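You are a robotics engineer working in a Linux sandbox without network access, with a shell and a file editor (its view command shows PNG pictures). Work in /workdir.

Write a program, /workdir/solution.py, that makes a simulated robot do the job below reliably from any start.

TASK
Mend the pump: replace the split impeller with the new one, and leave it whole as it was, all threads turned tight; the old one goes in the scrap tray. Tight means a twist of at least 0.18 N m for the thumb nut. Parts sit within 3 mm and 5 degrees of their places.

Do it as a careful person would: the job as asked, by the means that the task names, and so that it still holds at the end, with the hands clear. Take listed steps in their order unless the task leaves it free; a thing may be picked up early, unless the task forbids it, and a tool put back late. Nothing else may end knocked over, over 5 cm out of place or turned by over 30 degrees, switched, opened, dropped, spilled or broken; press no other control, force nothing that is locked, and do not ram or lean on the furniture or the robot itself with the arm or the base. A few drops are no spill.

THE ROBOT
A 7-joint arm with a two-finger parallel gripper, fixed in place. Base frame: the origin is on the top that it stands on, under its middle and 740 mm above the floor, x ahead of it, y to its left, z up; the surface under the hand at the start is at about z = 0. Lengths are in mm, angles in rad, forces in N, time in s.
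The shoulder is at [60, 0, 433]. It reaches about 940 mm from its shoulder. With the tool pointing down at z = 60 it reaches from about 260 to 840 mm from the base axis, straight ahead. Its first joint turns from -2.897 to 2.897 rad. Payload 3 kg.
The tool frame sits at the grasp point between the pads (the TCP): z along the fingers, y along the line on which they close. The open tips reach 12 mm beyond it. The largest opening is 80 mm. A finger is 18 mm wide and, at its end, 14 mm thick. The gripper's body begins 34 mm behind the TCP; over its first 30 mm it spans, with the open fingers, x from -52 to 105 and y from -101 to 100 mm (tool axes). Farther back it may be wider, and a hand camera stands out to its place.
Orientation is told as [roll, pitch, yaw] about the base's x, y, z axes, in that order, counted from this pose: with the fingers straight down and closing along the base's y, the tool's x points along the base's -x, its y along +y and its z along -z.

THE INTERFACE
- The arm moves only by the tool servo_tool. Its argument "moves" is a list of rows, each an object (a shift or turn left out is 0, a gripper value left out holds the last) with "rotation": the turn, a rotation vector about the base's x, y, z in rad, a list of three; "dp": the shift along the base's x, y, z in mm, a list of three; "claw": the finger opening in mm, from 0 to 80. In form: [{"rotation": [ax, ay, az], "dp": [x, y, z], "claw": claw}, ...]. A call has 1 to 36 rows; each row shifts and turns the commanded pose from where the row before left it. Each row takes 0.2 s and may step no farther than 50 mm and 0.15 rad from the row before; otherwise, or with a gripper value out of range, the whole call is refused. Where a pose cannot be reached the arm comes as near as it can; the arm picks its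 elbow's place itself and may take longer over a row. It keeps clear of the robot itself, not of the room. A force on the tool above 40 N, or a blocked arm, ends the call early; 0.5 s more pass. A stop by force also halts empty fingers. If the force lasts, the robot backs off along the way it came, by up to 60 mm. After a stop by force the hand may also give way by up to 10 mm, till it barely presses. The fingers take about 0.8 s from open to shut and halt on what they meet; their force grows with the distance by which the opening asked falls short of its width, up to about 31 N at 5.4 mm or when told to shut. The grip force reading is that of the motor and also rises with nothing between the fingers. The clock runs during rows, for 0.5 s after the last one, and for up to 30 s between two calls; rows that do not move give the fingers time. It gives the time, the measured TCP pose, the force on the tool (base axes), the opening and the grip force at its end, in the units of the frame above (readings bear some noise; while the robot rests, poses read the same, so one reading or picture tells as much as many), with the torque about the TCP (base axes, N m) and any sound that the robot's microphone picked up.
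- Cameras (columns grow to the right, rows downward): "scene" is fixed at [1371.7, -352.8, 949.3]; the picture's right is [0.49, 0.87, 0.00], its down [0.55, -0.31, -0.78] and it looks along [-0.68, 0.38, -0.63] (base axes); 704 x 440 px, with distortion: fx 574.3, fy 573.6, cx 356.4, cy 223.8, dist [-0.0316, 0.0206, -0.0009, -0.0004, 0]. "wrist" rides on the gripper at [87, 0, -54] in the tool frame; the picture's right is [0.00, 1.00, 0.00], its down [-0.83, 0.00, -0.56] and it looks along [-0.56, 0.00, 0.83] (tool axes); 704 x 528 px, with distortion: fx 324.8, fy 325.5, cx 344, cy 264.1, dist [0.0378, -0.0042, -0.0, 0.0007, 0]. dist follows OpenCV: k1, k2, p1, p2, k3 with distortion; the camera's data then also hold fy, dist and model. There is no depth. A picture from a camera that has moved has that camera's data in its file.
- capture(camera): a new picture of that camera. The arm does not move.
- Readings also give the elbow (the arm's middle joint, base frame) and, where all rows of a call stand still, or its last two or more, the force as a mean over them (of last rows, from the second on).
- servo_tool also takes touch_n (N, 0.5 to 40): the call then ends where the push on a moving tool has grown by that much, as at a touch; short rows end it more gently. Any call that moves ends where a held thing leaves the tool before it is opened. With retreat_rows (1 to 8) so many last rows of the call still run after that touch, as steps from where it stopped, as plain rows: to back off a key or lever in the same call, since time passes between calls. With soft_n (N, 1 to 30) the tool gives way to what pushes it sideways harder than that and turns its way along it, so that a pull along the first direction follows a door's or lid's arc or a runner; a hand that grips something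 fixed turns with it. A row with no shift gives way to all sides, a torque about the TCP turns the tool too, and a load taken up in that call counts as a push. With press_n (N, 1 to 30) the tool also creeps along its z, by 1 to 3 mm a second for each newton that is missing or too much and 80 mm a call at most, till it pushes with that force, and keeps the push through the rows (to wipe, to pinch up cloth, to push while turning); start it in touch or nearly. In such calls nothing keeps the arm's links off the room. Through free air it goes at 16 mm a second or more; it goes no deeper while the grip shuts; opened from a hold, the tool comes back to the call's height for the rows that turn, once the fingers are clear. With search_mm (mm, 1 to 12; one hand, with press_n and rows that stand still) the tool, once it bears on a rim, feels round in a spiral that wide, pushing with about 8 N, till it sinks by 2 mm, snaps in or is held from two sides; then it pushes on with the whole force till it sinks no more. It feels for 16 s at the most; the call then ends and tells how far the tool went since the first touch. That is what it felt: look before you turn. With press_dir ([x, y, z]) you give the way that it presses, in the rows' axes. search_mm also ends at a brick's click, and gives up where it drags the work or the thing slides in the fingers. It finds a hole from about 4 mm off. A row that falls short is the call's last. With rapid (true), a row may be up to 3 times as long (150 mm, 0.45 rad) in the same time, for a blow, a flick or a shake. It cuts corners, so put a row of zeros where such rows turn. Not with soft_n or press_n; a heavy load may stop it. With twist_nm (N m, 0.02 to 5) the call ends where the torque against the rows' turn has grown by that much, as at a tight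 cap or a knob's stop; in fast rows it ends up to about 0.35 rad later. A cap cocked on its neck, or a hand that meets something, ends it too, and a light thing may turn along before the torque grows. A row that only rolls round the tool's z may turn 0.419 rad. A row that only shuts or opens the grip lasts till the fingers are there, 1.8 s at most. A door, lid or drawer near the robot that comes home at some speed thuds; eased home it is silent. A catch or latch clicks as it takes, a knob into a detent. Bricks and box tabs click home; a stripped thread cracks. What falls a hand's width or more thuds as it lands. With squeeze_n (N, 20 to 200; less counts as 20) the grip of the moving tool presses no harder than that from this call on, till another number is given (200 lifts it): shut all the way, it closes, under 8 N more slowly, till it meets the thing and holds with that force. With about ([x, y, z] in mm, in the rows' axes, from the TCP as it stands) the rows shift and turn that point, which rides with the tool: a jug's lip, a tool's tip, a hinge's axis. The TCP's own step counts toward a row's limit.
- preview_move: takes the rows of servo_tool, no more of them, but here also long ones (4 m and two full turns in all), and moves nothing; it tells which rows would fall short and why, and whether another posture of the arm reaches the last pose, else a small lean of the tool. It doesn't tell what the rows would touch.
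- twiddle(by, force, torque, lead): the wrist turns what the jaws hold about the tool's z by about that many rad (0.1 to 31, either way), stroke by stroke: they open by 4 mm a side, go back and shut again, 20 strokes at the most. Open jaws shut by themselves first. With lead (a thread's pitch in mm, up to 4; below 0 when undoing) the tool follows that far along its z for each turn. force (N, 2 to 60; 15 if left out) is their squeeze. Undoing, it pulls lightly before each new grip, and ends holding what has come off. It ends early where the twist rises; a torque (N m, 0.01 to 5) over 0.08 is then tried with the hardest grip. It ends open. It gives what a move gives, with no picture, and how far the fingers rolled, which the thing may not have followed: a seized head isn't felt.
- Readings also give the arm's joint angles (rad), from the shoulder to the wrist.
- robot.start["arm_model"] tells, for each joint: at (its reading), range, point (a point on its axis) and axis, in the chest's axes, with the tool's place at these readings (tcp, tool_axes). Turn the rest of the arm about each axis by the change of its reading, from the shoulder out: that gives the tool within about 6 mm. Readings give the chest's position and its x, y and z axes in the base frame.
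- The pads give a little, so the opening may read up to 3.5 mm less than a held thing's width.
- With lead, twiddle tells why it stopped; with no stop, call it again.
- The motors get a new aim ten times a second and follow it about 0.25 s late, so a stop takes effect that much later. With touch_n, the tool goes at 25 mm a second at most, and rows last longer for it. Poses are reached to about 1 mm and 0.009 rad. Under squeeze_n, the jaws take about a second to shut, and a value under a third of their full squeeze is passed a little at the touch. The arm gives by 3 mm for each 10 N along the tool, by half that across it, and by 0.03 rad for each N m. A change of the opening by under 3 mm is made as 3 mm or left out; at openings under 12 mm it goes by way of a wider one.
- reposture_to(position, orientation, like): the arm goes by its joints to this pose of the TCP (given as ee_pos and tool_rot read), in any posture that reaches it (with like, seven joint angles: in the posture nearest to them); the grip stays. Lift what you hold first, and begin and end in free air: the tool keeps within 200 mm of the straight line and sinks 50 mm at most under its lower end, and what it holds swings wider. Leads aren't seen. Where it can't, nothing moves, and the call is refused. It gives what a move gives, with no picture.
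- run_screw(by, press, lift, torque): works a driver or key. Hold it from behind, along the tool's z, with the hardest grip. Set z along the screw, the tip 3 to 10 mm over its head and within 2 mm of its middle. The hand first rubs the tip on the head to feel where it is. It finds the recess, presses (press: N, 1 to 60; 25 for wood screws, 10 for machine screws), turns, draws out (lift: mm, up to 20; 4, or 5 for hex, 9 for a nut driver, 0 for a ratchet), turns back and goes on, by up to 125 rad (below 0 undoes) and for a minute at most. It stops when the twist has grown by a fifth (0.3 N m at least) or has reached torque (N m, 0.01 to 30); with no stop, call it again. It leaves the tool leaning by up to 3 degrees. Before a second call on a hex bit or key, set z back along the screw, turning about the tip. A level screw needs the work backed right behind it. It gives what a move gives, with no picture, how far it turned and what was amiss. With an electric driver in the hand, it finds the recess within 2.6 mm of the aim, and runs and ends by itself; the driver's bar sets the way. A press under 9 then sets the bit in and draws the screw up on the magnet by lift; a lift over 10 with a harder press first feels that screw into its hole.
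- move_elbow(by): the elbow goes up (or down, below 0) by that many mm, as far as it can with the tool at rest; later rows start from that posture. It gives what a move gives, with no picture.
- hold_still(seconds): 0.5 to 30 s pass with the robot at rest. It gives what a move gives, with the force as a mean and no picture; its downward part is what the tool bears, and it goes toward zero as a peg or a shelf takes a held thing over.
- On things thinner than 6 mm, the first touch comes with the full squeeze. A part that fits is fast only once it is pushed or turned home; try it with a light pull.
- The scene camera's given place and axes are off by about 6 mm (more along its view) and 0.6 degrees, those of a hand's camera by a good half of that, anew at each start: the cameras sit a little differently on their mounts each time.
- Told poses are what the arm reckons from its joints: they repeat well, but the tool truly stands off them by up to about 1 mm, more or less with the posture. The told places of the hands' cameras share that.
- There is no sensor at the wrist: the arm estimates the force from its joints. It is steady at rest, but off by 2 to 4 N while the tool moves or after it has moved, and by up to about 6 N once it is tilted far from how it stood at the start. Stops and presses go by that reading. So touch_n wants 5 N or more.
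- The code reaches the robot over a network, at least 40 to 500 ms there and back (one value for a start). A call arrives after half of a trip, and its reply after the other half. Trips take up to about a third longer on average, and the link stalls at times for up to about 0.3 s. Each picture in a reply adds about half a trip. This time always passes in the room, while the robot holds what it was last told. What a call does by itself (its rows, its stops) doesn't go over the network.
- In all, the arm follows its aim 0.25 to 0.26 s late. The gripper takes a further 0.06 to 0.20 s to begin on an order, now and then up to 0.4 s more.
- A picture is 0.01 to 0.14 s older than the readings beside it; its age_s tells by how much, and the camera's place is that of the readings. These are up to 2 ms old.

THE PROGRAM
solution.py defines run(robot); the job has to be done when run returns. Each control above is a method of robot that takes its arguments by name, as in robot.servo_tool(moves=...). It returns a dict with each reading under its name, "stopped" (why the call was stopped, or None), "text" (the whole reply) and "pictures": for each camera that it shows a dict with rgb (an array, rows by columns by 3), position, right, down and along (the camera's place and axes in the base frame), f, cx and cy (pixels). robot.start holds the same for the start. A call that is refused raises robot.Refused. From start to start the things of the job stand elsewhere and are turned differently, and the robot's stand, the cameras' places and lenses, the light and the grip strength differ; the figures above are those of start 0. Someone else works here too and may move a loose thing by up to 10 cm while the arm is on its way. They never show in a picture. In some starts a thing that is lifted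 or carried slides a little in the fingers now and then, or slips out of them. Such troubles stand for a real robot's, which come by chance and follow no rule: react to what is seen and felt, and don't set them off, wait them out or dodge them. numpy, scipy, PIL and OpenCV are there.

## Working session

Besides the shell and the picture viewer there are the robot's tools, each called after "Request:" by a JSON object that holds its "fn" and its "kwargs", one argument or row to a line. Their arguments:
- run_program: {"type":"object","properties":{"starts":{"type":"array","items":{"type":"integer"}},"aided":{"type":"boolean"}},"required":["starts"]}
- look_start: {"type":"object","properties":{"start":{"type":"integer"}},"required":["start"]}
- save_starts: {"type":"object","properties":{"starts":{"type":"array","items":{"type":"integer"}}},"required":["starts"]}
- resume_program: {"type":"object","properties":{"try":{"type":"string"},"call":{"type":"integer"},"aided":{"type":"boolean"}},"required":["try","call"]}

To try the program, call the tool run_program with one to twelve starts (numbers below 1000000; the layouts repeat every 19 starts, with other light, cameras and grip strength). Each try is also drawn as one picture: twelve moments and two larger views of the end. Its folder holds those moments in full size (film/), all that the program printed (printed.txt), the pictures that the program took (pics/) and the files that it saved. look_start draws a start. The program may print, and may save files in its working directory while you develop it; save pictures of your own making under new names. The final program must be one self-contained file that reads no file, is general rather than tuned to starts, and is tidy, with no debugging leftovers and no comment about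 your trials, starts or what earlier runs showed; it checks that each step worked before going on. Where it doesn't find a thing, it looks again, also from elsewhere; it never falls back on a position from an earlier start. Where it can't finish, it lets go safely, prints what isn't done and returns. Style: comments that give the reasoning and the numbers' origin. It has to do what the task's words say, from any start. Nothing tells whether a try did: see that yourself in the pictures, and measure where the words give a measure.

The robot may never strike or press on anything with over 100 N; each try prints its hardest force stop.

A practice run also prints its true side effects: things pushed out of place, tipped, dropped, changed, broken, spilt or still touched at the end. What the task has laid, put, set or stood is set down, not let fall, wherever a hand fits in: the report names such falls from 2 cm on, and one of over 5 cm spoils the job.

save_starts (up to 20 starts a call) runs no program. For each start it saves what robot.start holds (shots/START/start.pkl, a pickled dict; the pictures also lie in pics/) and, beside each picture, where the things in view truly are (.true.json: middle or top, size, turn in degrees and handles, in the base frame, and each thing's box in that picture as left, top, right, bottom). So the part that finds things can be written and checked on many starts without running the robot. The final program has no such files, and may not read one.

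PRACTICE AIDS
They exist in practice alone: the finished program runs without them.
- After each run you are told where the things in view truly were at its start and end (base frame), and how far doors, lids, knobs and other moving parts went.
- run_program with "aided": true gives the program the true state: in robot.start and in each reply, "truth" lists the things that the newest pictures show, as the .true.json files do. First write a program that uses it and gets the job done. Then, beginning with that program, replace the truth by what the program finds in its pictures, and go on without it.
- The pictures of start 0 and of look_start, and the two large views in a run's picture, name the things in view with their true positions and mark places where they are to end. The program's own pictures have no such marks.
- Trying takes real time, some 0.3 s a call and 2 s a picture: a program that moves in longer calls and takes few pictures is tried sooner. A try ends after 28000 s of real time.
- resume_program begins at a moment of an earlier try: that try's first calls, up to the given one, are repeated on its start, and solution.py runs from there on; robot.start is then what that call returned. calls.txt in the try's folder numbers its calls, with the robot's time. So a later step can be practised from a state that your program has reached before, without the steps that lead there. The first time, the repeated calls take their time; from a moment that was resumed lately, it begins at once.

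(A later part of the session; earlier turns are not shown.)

```bash
cd /workdir && ls && wc -l src/*.py && cat src/10_geometry.py src/20_parts.py
```

```text
build.sh
dev
pics
runs
shots
solution.py
src
src_v1
start0
  200 src/10_geometry.py
   87 src/20_parts.py
  282 src/30_vision.py
  152 src/40_arm.py
  316 src/50_bench.py
  436 src/60_job.py
   79 src/90_dev.py
 1552 total
from collections import namedtuple

import cv2
import numpy as np
from scipy import ndimage
from scipy.spatial.transform import Rotation

# --------------------------------------------------------------------------
# Poses are 4 x 4 matrices; lengths are in mm and angles in rad.
# --------------------------------------------------------------------------

DEG = np.pi / 180
FINGERS_DOWN = np.diag([-1.0, 1.0, -1.0, 1.0])  # the tool at roll = pitch = yaw = 0


def pose(position=(0, 0, 0), turn=(0, 0, 0)):
    """The pose with this origin and this rotation vector."""
    T = np.eye(4)
    T[:3, :3] = cv2.Rodrigues(np.array(turn, float))[0]
    T[:3, 3] = position
    return T


def upright(x=0.0, y=0.0, z=0.0, yaw=0.0):
    return pose((x, y, z), (0, 0, yaw))


def inverse(T):
    return np.linalg.inv(T)


def apply(T, points):
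    return np.asarray(points, float) @ T[:3, :3].T + T[:3, 3]


def turn_of(T):
    return Rotation.from_matrix(T[:3, :3]).as_rotvec()


def yaw_of(T):
    return np.arctan2(T[1, 0], T[0, 0])


def tilt_of(T):
    return np.arccos(np.clip(T[2, 2], -1, 1))


def lean_of(tool):
    """How far the fingers point away from straight down."""
    return tilt_of(tool @ FINGERS_DOWN)


def levelled(T):
    return upright(*T[:3, 3], yaw_of(T))


def wrap(angle, period=2 * np.pi):
    return (angle + period / 2) % period - period / 2


def shifted(T, shift):
    """T moved along the base's axes."""
    return pose(shift) @ T


def raised(T, by):
    return shifted(T, (0, 0, by))


def gap(A, B):
    """The distance between two poses' origins on the table's plane."""
    return np.hypot(*(A[:2, 3] - B[:2, 3]))


# --------------------------------------------------------------------------
# Shapes: every part is a few cylinders and boxes, plus lines on its faces.
# --------------------------------------------------------------------------

def circle(radius, z, x=0.0, y=0.0):
    """Points about 1.5 mm apart on a level circle, and their tangents."""
    a = np.linspace(0, 2 * np.pi, int(np.clip(4.1 * radius, 12, 100)), endpoint=False)
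    c, s = np.cos(a), np.sin(a)
    return np.c_[x + radius * c, y + radius * s, z + 0 * a], np.c_[-s, c, 0 * a]


def line(a, b):
    """Points about 1.5 mm apart on a line (40 at most), and their tangents."""
    a, b = np.array(a, float), np.array(b, float)
    length = np.linalg.norm(b - a)
    n = int(np.clip(length / 1.53, 1, 40))
    t = (np.arange(n) + 0.5) / n
    return a + np.outer(t, b - a), np.tile((b - a) / length, (n, 1))


def outline(corners, z):
    """The sides of a level polygon."""
    return [line((*a, z), (*b, z)) for a, b in zip(corners, corners[1:] + corners[:1])]


class Solid:
    """A box or a cylinder round its own z. `edges` names those that show in pictures:
    t(op), b(ottom), s(ides)."""

    def __init__(self, round_, frame, half, edges, colour):
        self.round, self.frame, self.half = round_, frame, np.array(half, float)
        self.edges, self.colour, self.back = edges, colour, inverse(frame)

    def curves(self, eye):
        """Its edges as seen from `eye`: (points, tangents) in the part's frame."""
        a, b, h = self.half
        ends = [z for key, z in (('t', h), ('b', -h)) if key in self.edges]
        if self.round:
            found = [circle(a, z) for z in ends]
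            x, y, _ = apply(self.back, eye)
            spread = np.arccos(min(1.0, a / max(np.hypot(x, y), 1e-6)))
            posts = [(a * np.cos(t), a * np.sin(t)) for t in np.arctan2(y, x) + np.array([-spread, spread])]
        else:
            posts = [(a, b), (-a, b), (-a, -b), (a, -b)]
            found = [side for z in ends for side in outline(posts, z)]
        if 's' in self.edges:
            found += [line((*post, -h), (*post, h)) for post in posts]
        return [(apply(self.frame, P), D @ self.frame[:3, :3].T) for P, D in found]

    def corners(self):
        """Points whose hull is the solid."""
        a = np.arange(16) * np.pi / 8
        ring = np.c_[np.cos(a), np.sin(a)] if self.round else [(1, 1), (-1, 1), (-1, -1), (1, -1)]
        return apply(self.frame, np.array([(x, y, z) for x, y in ring for z in (-1, 1)]) * self.half)

    def hides(self, eye, points):
        """Which points lie behind or inside it. It is shrunk a little, so as not to hide its own edges."""
        o, d = apply(self.back, eye), (points - eye) @ self.back[:3, :3].T + 1e-9
        half = self.half - 0.15
        t1, t2 = (-half - o) / d, (half - o) / d
        enter, leave = np.minimum(t1, t2), np.maximum(t1, t2)
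        if self.round:
            a, b = (d[:, :2] ** 2).sum(1), d[:, :2] @ o[:2]
            root = np.sqrt(np.maximum(b * b - a * (o[:2] @ o[:2] - half[0] ** 2), 0))
            enter[:, 0], leave[:, 0] = (-b - root) / a, (-b + root) / a
        return np.maximum(enter.max(1), 0) < np.minimum(leave.min(1), 1)

    def distance(self, points):
        """Signed distance of points in the part's frame from its surface."""
        q = np.abs(points @ self.back[:3, :3].T + self.back[:3, 3])
        if self.round:
            q[..., 0], q[..., 1] = np.hypot(q[..., 0], q[..., 1]), -1e6
        q -= self.half
        return np.linalg.norm(np.maximum(q, 0), axis=-1) + np.minimum(q.max(-1), 0)

    def skin(self, step):
        """Points about `step` apart on its surface, its edges included."""
        grid = np.stack(np.meshgrid(*[np.linspace(-1, 1, int(np.ceil(2 * h / step)) + 1) for h in self.half]), -1)
        P = grid.reshape(-1, 3)
        P = P[np.abs(P).max(1) > 0.999]
        if self.round:  # draw each square of the grid in to a circle
            P[:, :2] *= (np.abs(P[:, :2]).max(1) / np.maximum(np.hypot(P[:, 0], P[:, 1]), 1e-9))[:, None]
        return apply(self.frame, P * self.half)


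def cylinder(radius, z0, z1, at=np.eye(4), edges='tbs', colour=None):
    return Solid(True, at @ upright(z=(z0 + z1) / 2), (radius, radius, (z1 - z0) / 2), edges, colour)


def box(low, high, at=np.eye(4), edges='tbs', colour=None):
    low, high = np.array(low, float), np.array(high, float)
    return Solid(False, at @ pose((low + high) / 2), (high - low) / 2, edges, colour)


class Shape:
    def __init__(self, solids, marks=()):
        self.solids, self.marks = list(solids), list(marks)

    def at(self, T):
        return Shape([Solid(s.round, T @ s.frame, s.half, s.edges, s.colour) for s in self.solids],
                     [(apply(T, P), D @ T[:3, :3].T) for P, D in self.marks])

    def __add__(self, other):
        return Shape(self.solids + other.solids, self.marks + other.marks)

    def curves(self, eye):
        found = self.marks + [c for s in self.solids if s.edges for c in s.curves(eye)]
        return np.vstack([P for P, _ in found]), np.vstack([D for _, D in found])

    def corners(self):
        return np.vstack([s.corners() for s in self.solids])

    def hides(self, eye, points):
        hidden = np.zeros(len(points), bool)
        for s in self.solids:
            hidden |= s.hides(eye, points)
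        return hidden

    def distance(self, points):
        return np.min([s.distance(points) for s in self.solids], axis=0)

    def skin(self, step):
        return np.vstack([s.skin(step) for s in self.solids])


NOTHING = Shape([])


# --------------------------------------------------------------------------
# The things of the job. Sizes were measured on the parts in the hand camera.
# Each stands on z = 0 of its own frame; the pump's x points out of its outlet.
# --------------------------------------------------------------------------

# Colours are told against the table's, so that the light's colour and strength drop out:
# log(red / green), log(blue / green), log brightness; then how far hue and brightness stray in shade.
WOOD = (0.0, 0.0, 0.0, 0.11, 0.85)
RED = (0.8, 0.2, -0.7, 0.3, 1.2)
BLUE = (-0.41, 0.45, -0.65, 0.17, 0.9)
PALE = (-0.14, 0.27, -0.2, 0.11, 0.9)
GREY = (-0.18, 0.31, -0.45, 0.14, 0.85)
DARK = (-0.19, 0.34, -0.9, 0.12, 0.6)
CREAM = (-0.12, 0.17, -0.15, 0.08, 0.95)
BROWN = (0.07, -0.01, -1.05, 0.14, 0.6)

STUDS = [upright(yaw=a) @ upright(40) for a in (45 * DEG, 225 * DEG)]
STUD_TIP = 114.5
PITCH = 1.0  # of the studs' right-hand thread
THREAD = 6.0  # a nut comes free of the thread so far above its seat


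def ears(height, colour):
    """The two bored ears by which the chamber and the cover sit on the studs."""
    return Shape([cylinder(9, 0, height, stud, colour=colour) for stud in STUDS]
                 + [box((-14, -4, 0), (-8.5, 4, height), stud, edges='') for stud in STUDS],
                 [circle(4.5, height, *stud[:2, 3]) for stud in STUDS])


def impeller(colour):
    return Shape([cylinder(18, 0, 3.1, edges='tb', colour=colour), cylinder(7, 1, 21.3, edges='s', colour=colour),
                  cylinder(6.3, 20, 22, edges='t')]
                 + [box((5, -1, 3.1), (18, 1, 13.4), upright(yaw=k * 60 * DEG)) for k in range(6)])


ARROW = [(44.9, -9.3), (63.2, -9.3), (63.2, -15.2), (76.5, -6.1), (63.2, 3.0), (63.2, -2.9), (44.9, -2.9)]
MOTOR = Shape(
    [box((-80, -55, 0), (80, 55, 9), edges='t', colour=BLUE),
     box((-37, -31, 8), (37, 31, 25), edges=''), box((-36, -25, 8), (34, 25, 63), edges=''),
     cylinder(32, 63, 70, edges='t'), cylinder(12.7, 70, 73, edges=''), cylinder(3, 73, 86.4, edges='t')]
    + [solid for stud in STUDS for solid in (cylinder(9, 63, 70.6, stud, edges='t'),
                                             cylinder(2.95, 70, 113, stud, edges='s'),
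                                             cylinder(2, 110, STUD_TIP, stud, edges='t'))],
    [circle(3.35, 11.7, x, y) for x in (-70, 70) for y in (-45, 45)]  # the plate's screws
    + [circle(22.2, 70.5), circle(24.6, 70.5)] + outline(ARROW, 9.1))  # the sealing ring, the arrow

OUTLET = pose((0, 0, 13.3), (0, 90 * DEG, 0))
CHAMBER = ears(26, GREY) + Shape(
    [cylinder(26, 0, 26, colour=GREY), cylinder(9.1, 20, 44.6, OUTLET, edges='s', colour=GREY),
     cylinder(9.7, 44.6, 49.4, OUTLET)], [circle(11.9, 26)])
COVER = ears(6, CREAM) + Shape(
    [cylinder(26, 0, 6, colour=CREAM), cylinder(13.1, 2, 17, edges='s', colour=CREAM),
     cylinder(13.85, 17, 19, edges='t'), cylinder(12.7, 17, 21, edges='t')], [circle(10, 21)])
NUT = Shape([cylinder(8.6, 0, 3.5, edges='tb'), cylinder(6.95, 1, 22, edges='s', colour=RED),
             cylinder(13.1, 21.2, 31.8, colour=RED)])
WHOLE_PUMP = (MOTOR + CHAMBER.at(upright(z=70)) + COVER.at(upright(z=96))
              + NUT.at(STUDS[0] @ upright(z=102)) + NUT.at(STUDS[1] @ upright(z=102)))

TRAY = Shape([box((-60, -45, 0), (60, 45, 4), edges='', colour=DARK)]
             + [box(low, high, upright(yaw=a), edges='', colour=DARK) for a in (0, np.pi)
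                for low, high in (((-58, 45, 0), (58, 49.5, 29.5)), ((60, -43, 0), (64.5, 43, 29.5)))],
             [line(*apply(upright(yaw=a), ends)) for a in (0, np.pi)  # the rim, without its round corners
              for ends in ([(-52, 50, 30), (52, 50, 30)], [(65, -37, 30), (65, 37, 30)])])
TRAY_FLOOR = 4.0

# The leaflet is an A3 card that leans back on a foot; its frame is at the middle of its lower edge.
LEAFLET_CARD = pose((0, 0, 1.5), (62 * DEG, 0, 0))
LEAFLET = Shape([box((-210, 0, -3), (210, 299, 0), LEAFLET_CARD, edges='t', colour=PALE),
                 box((-210, 5, 0), (210, 193, 3), edges='')])

# The robot's own plate overhangs the table; on it stand the arm's foot and a post.
STAND = Shape([box((-215, -135, 0), (155, 225, 105)), cylinder(95, 105, 520, upright(50)),
               cylinder(35, 105, 700, upright(-160, 165))])


def fingers(opening, spare=0.0):
    """The two fingers in the tool's frame, `spare` larger than they are."""
    y = opening / 2
    return Shape([box(np.subtract(low, spare), np.add(high, spare), upright(yaw=a), edges='') for a in (0, np.pi)
                  for low, high in (((-9.5, y + 1, -11), (9.5, y + 15, 12)), ((-11, y + 4, -40), (11, y + 31, -11)))])


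# The rest of the hand, in the tool's frame: body, flange, camera, and the box opposite the camera.
PALM = Shape([box((-32, -102, -104), (32, 102, -35)), box((-44, -95, -150), (44, 95, -104)),
              box((30, -22, -88), (118, 22, -38)), box((-53, -20, -80), (-30, 20, -38))])
```

```bash
cd /workdir && cat src/30_vision.py
```

```text
# --------------------------------------------------------------------------
# Seeing
# --------------------------------------------------------------------------

class View:
    """A picture with its camera's pose and lens. `hand` is what of the robot shows in it."""

    def __init__(self, picture, hand=NOTHING, mount=np.eye(4), wood=None):
        axes = np.array([picture[key] for key in ('right', 'down', 'along')]).T
        self.camera = pose(picture['position'], Rotation.from_matrix(axes).as_rotvec()) @ mount
        self.lens = np.array([[picture['f'], 0, picture['cx']], [0, picture['fy'], picture['cy']], [0, 0, 1]])
        self.distortion = np.array(picture['dist'], float)
        rgb = picture['rgb'].astype(np.float32)
        self.size = np.array(rgb.shape[1::-1])
        self.image = cv2.GaussianBlur(rgb, (0, 0), 0.6)  # just enough to calm the grain
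        self.hand, self.open = hand, ~self.silhouette(hand)
        logs = np.log(cv2.GaussianBlur(rgb, (0, 0), 1.0) + 4)
        tone = np.dstack([logs[..., 0] - logs[..., 1], logs[..., 2] - logs[..., 1], logs.mean(2)])
        self.wood = self.table_tone(tone, wood)
        self.tone, self.likenesses = tone - self.wood, {}

    @property
    def eye(self):
        return self.camera[:3, 3]

    def table_tone(self, tone, known):
        """The table is the yellowest large area within reach: start there and move to the nearest mode."""
        v, u = np.mgrid[0:self.size[1]:6, 0:self.size[0]:6].reshape(2, -1)
        near = np.linalg.norm(self.onto(np.c_[u, v], 0), axis=1) < 1000
        tones = tone[v, u][near & self.open[v, u]]
        mode = known
        if known is None:
            mode = np.median(tones[tones[:, 1] <= np.percentile(tones[:, 1], 25)], axis=0)
        for _ in range(4):
            alike = np.linalg.norm((tones - mode)[:, :2], axis=1) < 0.06
            if alike.sum() > 200:
                mode = np.median(tones[alike], axis=0)
        return mode.astype(np.float32)

    def project(self, points, camera=None):
        q = apply(inverse(self.camera if camera is None else camera), points)
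        x, y = (q[..., k] / np.maximum(q[..., 2], 1e-3) for k in (0, 1))
        k1, k2, p1, p2, k3 = self.distortion
        r = np.minimum(x * x + y * y, 3)  # the lens's polynomial holds only within the picture
        gain = 1 + r * (k1 + r * (k2 + r * k3)) + 2 * (p1 * y + p2 * x).clip(-0.1, 0.1)
        return np.stack([x * gain + p2 * r, y * gain + p1 * r], -1) * self.lens.diagonal()[:2] + self.lens[:2, 2]

    def onto(self, pixels, z):
        """Where the rays of these pixels meet the level plane at height z."""
        flat = cv2.undistortPoints(np.array(pixels, float).reshape(-1, 1, 2), self.lens, self.distortion)[:, 0]
        rays = np.c_[flat, np.ones(len(flat))] @ self.camera[:3, :3].T
        return self.eye + rays * ((z - self.eye[2]) / np.minimum(rays[:, 2:], -1e-3))

    def sample(self, image, points):
        """The image's values at these places; NaN for those out of view or behind the hand."""
        uv = self.project(points)
        u, v = np.moveaxis(np.rint(uv.clip(0, self.size - 1)).astype(int), -1, 0)
        return np.where(((uv >= 0) & (uv <= self.size - 1)).all(-1) & self.open[v, u], image[v, u], np.nan)

    def silhouette(self, shape, rim=0):
        mask = np.zeros(self.size[::-1], np.uint8)
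        for solid in shape.solids:
            corners = self.project(solid.corners()).clip(-5000, 5000)
            cv2.fillConvexPoly(mask, cv2.convexHull(np.rint(corners * 8).astype(np.int32)), 1, shift=3)
        return (cv2.dilate(mask, np.ones((2 * rim + 1, 2 * rim + 1))) if rim else mask) > 0

    def likeness(self, colour):
        """From 0 to 1, how near each pixel is to this colour."""
        if colour not in self.likenesses:
            off = np.square((self.tone - np.float32(colour[:3])) / np.float32(colour[3:4] + colour[3:]))
            self.likenesses[colour] = np.exp(-np.square(off.sum(2)))
        return self.likenesses[colour]

    def edges_near(self, pixels, normals, reach):
        """For each pixel: how far along its normal the likeliest edge within `reach` lies, and its contrast."""
        steps = np.arange(-reach - 1, reach + 1.01, 0.5)
        profile = 0
        for side in (-1, 0, 1):  # averaged over three lines side by side
            at = (pixels + side * normals[:, ::-1] * (-1, 1))[:, None] + steps[:, None] * normals[:, None]
            profile = profile + cv2.remap(self.image, at.astype(np.float32), None, cv2.INTER_LINEAR) / 3
        slope = np.linalg.norm(profile[:, 2:] - profile[:, :-2], axis=2)
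        before, here, after, steps = slope[:, :-2], slope[:, 1:-1], slope[:, 2:], steps[2:-2]
        merit = (here >= before) * (here >= after) * np.sqrt(here) * np.exp(-(steps / reach) ** 2)
        best = np.arange(len(pixels)), merit.argmax(1)
        a, b, c = before[best], here[best], after[best]
        return steps[best[1]] + 0.25 * (a - c) / np.minimum(a - 2 * b + c, -1e-6), b * (merit[best] > 0)

    def match_edges(self, shape, others, reach):
        """The shape's visible edge points, with their normals in the picture, their offsets to the
        picture's edges, and a weight from 0 (grain) to 1 (a clear edge)."""
        points, tangents = shape.curves(self.eye)
        pixels = self.project(points)
        along = self.project(points + 0.1 * tangents) - pixels
        length = np.linalg.norm(along, axis=1)
        keep = ((pixels > 5) & (pixels < self.size - 6)).all(1) & (length > 0.3 * np.median(length))
        keep[keep] = ~(shape + others + self.hand).hides(self.eye, points[keep])
        if not keep.any():
            return np.zeros((0, 3)), np.zeros((0, 2)), np.zeros(0), np.zeros(0)
        normals = along[keep, ::-1] * (1, -1) / length[keep, None]
        offsets, contrast = self.edges_near(pixels[keep], normals, reach)
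        return points[keep], normals, offsets, np.clip((contrast - 2.5) / 6, 0, 1)


def fit(shape, guess, spread, views, others=NOTHING, reaches=(8, 5, 3, 2, 1.5), axes=None, mount_spread=None):
    """Move a shape from `guess` till its edges lie on the pictures' edges.

    `spread` is how far off the guess may be: three shifts and three turns, along the base's axes or those
    of the pose `axes`. `reaches` is how many pixels each round looks for edges. With `mount_spread` the
    camera's seat on the hand is fitted as well. Returns the pose, the share of its edges that were
    found, and the seat's error."""
    axes = pose(guess[:3, 3]) if axes is None else axes
    sigma = np.r_[spread, [] if mount_spread is None else mount_spread]
    x = np.zeros(len(sigma))  # the unknowns, in units of their spreads

    def state(x):
        step = np.r_[x * sigma, np.zeros(6)]
        return axes @ pose(step[:3], step[3:6]) @ inverse(axes) @ guess, pose(step[6:9], step[9:12])

    cameras = [view.camera for view in views]
    for reach in reaches:
        (T, mount), slopes, offsets, weights = state(x), [], [], []
        nearby = [state(x + 1e-3 * unit) for unit in np.eye(len(x))]
        for view, camera in zip(views, cameras):
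            view.camera = camera @ mount
            points, normals, offset, weight = view.match_edges(shape.at(T), others, reach)
            own, pixels = apply(inverse(T), points), view.project(points)
            slopes.append(np.stack([((view.project(apply(U, own), camera @ m) - pixels) * normals).sum(1) / 1e-3
                                    for U, m in nearby], 1))
            offsets.append(offset)
            weights.append(weight)
            view.camera = camera
        J, offsets, weights = np.vstack(slopes), np.concatenate(offsets), np.concatenate(weights)
        step = np.zeros(len(x))
        for _ in range(6):  # reweighted least squares: edges of other things get little say
            w = weights / (1 + (3 * (J @ step - offsets) / reach) ** 2) ** 2
            step = np.linalg.solve((J.T * w) @ J + np.eye(len(x)), (J.T * w) @ offsets - x)
        x += step
    T, mount = state(x)
    found = (weights * (np.abs(J @ step - offsets) < 0.9)).sum() / max(len(weights), 40)
    return T, found, mount


def colour_match(shape, views, others=NOTHING):
    """From 0 to 1, how well the visible faces have the shape's colours; each colour counts alike."""
    scores = []
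    for colour in {solid.colour for solid in shape.solids} - {None}:
        points = Shape([solid for solid in shape.solids if solid.colour == colour]).skin(6)
        values = np.array([view.sample(view.likeness(colour), points) for view in views])
        values[np.array([(shape + others).hides(view.eye, points) for view in views])] = np.nan
        scores.append(np.nansum(values) / max(np.isfinite(values).sum(), 5))
    return np.prod(scores) ** (1 / len(scores))


def pump_guesses(views):
    """Poses at which the whole pump may stand, best first: wherever two red spots are as far apart as
    its two knobs. The leaflet shows such spots too, so each guess is rated by the pump's colours."""
    guesses = []
    for view in views:
        _, _, stats, centres = cv2.connectedComponentsWithStats((view.likeness(RED) > 0.5).astype(np.uint8))
        spots = view.onto(centres, 124)[:, :2]  # the height of the red of a seated nut
        area = stats[:, 4] * (np.linalg.norm(view.onto(centres, 124) - view.eye, axis=1) / view.lens[0, 0]) ** 2
        spots = spots[(area > 150) & (area < 1500) & (np.linalg.norm(spots, axis=1) < 1000)]  # a nut shows 400 to 700 mm^2
        for a in spots:
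            for b in spots:
                if abs(np.linalg.norm(a - b) - 80) < 16:
                    guesses.append(upright(*(a + b) / 2, yaw=np.arctan2(*(a - b)[::-1]) - 45 * DEG))
    rated = [(colour_match(WHOLE_PUMP.at(T), views), T) for T in guesses]
    return sorted(rated, key=lambda item: -item[0])


CELL = 5.0
PLAN = np.stack(np.meshgrid(*2 * [np.arange(-950, 951, CELL)], 0.0), -1)[:, :, 0]  # the table, as far as the arm reaches


def looks_of(colour, points, views, known):
    """Per view, how near each place looks to the colour; NaN where it is out of sight or behind a known thing."""
    return np.array([view.sample(np.where(view.silhouette(known, 3), np.nan, view.likeness(colour)), points)
                     for view in views])


def bare_table(views):
    """The cells of PLAN that show wood from at least one side, and the whole top, which is their hull."""
    patches, _ = ndimage.label(ndimage.binary_opening((looks_of(WOOD, PLAN, views, NOTHING) > 0.5).any(0)))
    bare = patches == 1 + np.bincount(patches.ravel(), minlength=2)[1:].argmax()
    top = np.zeros(bare.shape, np.uint8)
    if bare.any():
        cv2.fillConvexPoly(top, cv2.convexHull(cv2.findNonZero(bare.astype(np.uint8))), 1)
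    return bare, ndimage.binary_erosion(top, iterations=3)


def clutter(views, known):
    """Points on whatever else stands on the table. Each cell that never shows wood is built
    up as long as no view sees the table through it."""
    looks = looks_of(WOOD, PLAN, views, known)
    standing = ndimage.binary_opening((looks <= 0.5).any(0) & ~(looks > 0.5).any(0), np.ones((3, 3)))
    points = []
    for z in np.arange(15.0, 300, 15):
        below = standing.copy()
        standing[below] = ~(looks_of(WOOD, PLAN[below] + (0, 0, z), views, known) > 0.5).any(0)
        points.append(PLAN[below & ~ndimage.binary_erosion(standing, border_value=1)] + (0, 0, z))
    return np.vstack(points)


def find_leaflet(views, bare, top):
    """The leaflet's pose, or None. Its lower edge has bare table before it and none behind it;
    its whole outline then has wood just outside and none just inside."""
    x, y = np.meshgrid(*2 * [np.arange(-43, 44) * CELL])
    guesses = []
    for yaw in np.arange(0, 360, 3) * DEG:
        u, v = np.abs(x * np.cos(yaw) + y * np.sin(yaw)), y * np.cos(yaw) - x * np.sin(yaw)
        strips = (bare, (u < 210) & (abs(v + 9) < 7)), (top & ~bare, (u < 210) & (abs(v - 13) < 11))
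        score = sum(cv2.filter2D(np.float32(cells), -1, strip / strip.sum()) for cells, strip in strips)
        guesses.append((score.max(), upright(*PLAN[np.unravel_index(score.argmax(), score.shape)], yaw)))
    rims = [np.vstack([P[::4] for P, _ in outline([(-u, -v), (u, -v), (u, 299 + v), (-u, 299 + v)], 0)])
            for u, v in ((213, 3), (207, -3))]
    for _, T in sorted(guesses, key=lambda item: -item[0])[:10]:
        for steps in ((12, 3, 0.015), (3, 1.5, 0.004)):
            near = [T @ upright(u, v, 0, yaw) for u, v, yaw in np.mgrid[-8:9, -4:5, -3:4].reshape(3, -1).T * steps]
            outside, inside = (looks_of(WOOD, np.array([apply(U @ LEAFLET_CARD, rim) for U in near]), views, NOTHING)
                               for rim in rims)
            T = near[np.nansum(outside - 2 * inside, axis=(0, 2)).argmax()]
        T, found, _ = fit(LEAFLET, T, (3, 3, 1, 0.01, 0.01, 0.01), views, reaches=(6, 6, 4, 3, 2))
        if found > 0.5 and colour_match(LEAFLET.at(T), views) > 0.4:
            return T
    return None


def slide_over(view, shape, evidence):
    """Slide the shape's outline over a picture of evidence for it. Returns how well it fills
    the best place near by (inside less around, up to 1), and by how many pixels it has to move."""
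    inside = view.silhouette(shape).astype(np.uint8)
    u, v, w, h = cv2.boundingRect(inside)
    if w * h < 30:
        return 0.0, np.zeros(2)
    rim, play = 2 + (w + h) // 20, (w + h) // 5
    inside = np.pad(inside[v:v + h, u:u + w], rim)
    around = cv2.dilate(inside, np.ones((2 * rim + 1, 2 * rim + 1))) - inside
    window = cv2.warpAffine(evidence, np.float32([[1, 0, rim + play - u], [0, 1, rim + play - v]]),
                            (w + 2 * (rim + play), h + 2 * (rim + play)), flags=cv2.INTER_NEAREST, borderValue=np.nan)
    pattern = np.float32(inside / inside.sum() - around / around.sum())
    _, score, _, at = cv2.minMaxLoc(cv2.matchTemplate(np.nan_to_num(window, nan=0.4), pattern, cv2.TM_CCORR))
    return score, np.subtract(at, play)


def meet(views, pixels, z, spread):
    """The point that these pixels show, if it lies within about `spread` of height z."""
    at, above = (np.array([view.onto(pixel, z + up)[0] for view, pixel in zip(views, pixels)]) for up in (0, 1))
    slope = above - at
    apart, spreading = at - at.mean(0), slope - slope.mean(0)
    rise = -(apart * spreading).sum() / ((spreading ** 2).sum() + (2 / spread) ** 2)  # a ray is good to 2 mm
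    return (at + rise * slope).mean(0)


def outline_guesses(thing, lies, spread, area, views, known, blind):
    """Where in `area` a thing may be, if it has one of the poses `lies` but for a shift: (score, pose), best first.

    On the table, all that isn't wood speaks for it; in front of `known` things, only its colour; and what
    `blind` covers tells nothing. Blobs of its size are picked on the plan and then tried with its outline."""
    evidence = [np.where(view.silhouette(known, 3), view.likeness(thing.colour), 1 - view.likeness(WOOD)) for view in views]
    for view, picture in zip(views, evidence):
        picture[view.silhouette(blind, 3) | ~view.open] = np.nan
    level = PLAN + (0, 0, apply(lies[0], thing.middle)[2])
    looks = np.array([view.sample(picture, level) for view, picture in zip(views, evidence)])
    plan = np.nansum(looks, axis=0) / np.maximum(np.isfinite(looks).sum(0), 1)
    blobs = np.subtract(*(ndimage.gaussian_filter(plan, share * thing.radius / CELL) for share in (0.5, 1.1)))
    peaks = np.argwhere((blobs == ndimage.maximum_filter(blobs, 7)) & (blobs > 0.06) & area)
    guesses = []
    for cell in sorted(map(tuple, peaks), key=lambda cell: -blobs[cell])[:6]:
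        square = level[cell] + np.mgrid[-1:2, -1:2, :1].reshape(3, -1).T * thing.radius
        shown = [np.isfinite(view.sample(picture, square)).sum() for view, picture in zip(views, evidence)]
        best = sorted((k for k in range(len(views)) if shown[k] >= max(shown) - 2),
                      key=lambda k: (-shown[k], np.linalg.norm(views[k].eye - level[cell])))[:3]
        for lie in lies:
            T = shifted(lie, PLAN[cell])
            shape, middle = thing.shape.at(T), apply(T, thing.middle)
            scores, moves = zip(*(slide_over(views[k], shape, evidence[k]) for k in best))
            if np.mean(scores) > 0.2:
                pixels = [views[k].project(middle) + move for k, move in zip(best, moves)]
                guesses.append((np.mean(scores), shifted(T, meet([views[k] for k in best], pixels, middle[2], spread) - middle)))
    return sorted(guesses, key=lambda item: -item[0])
```

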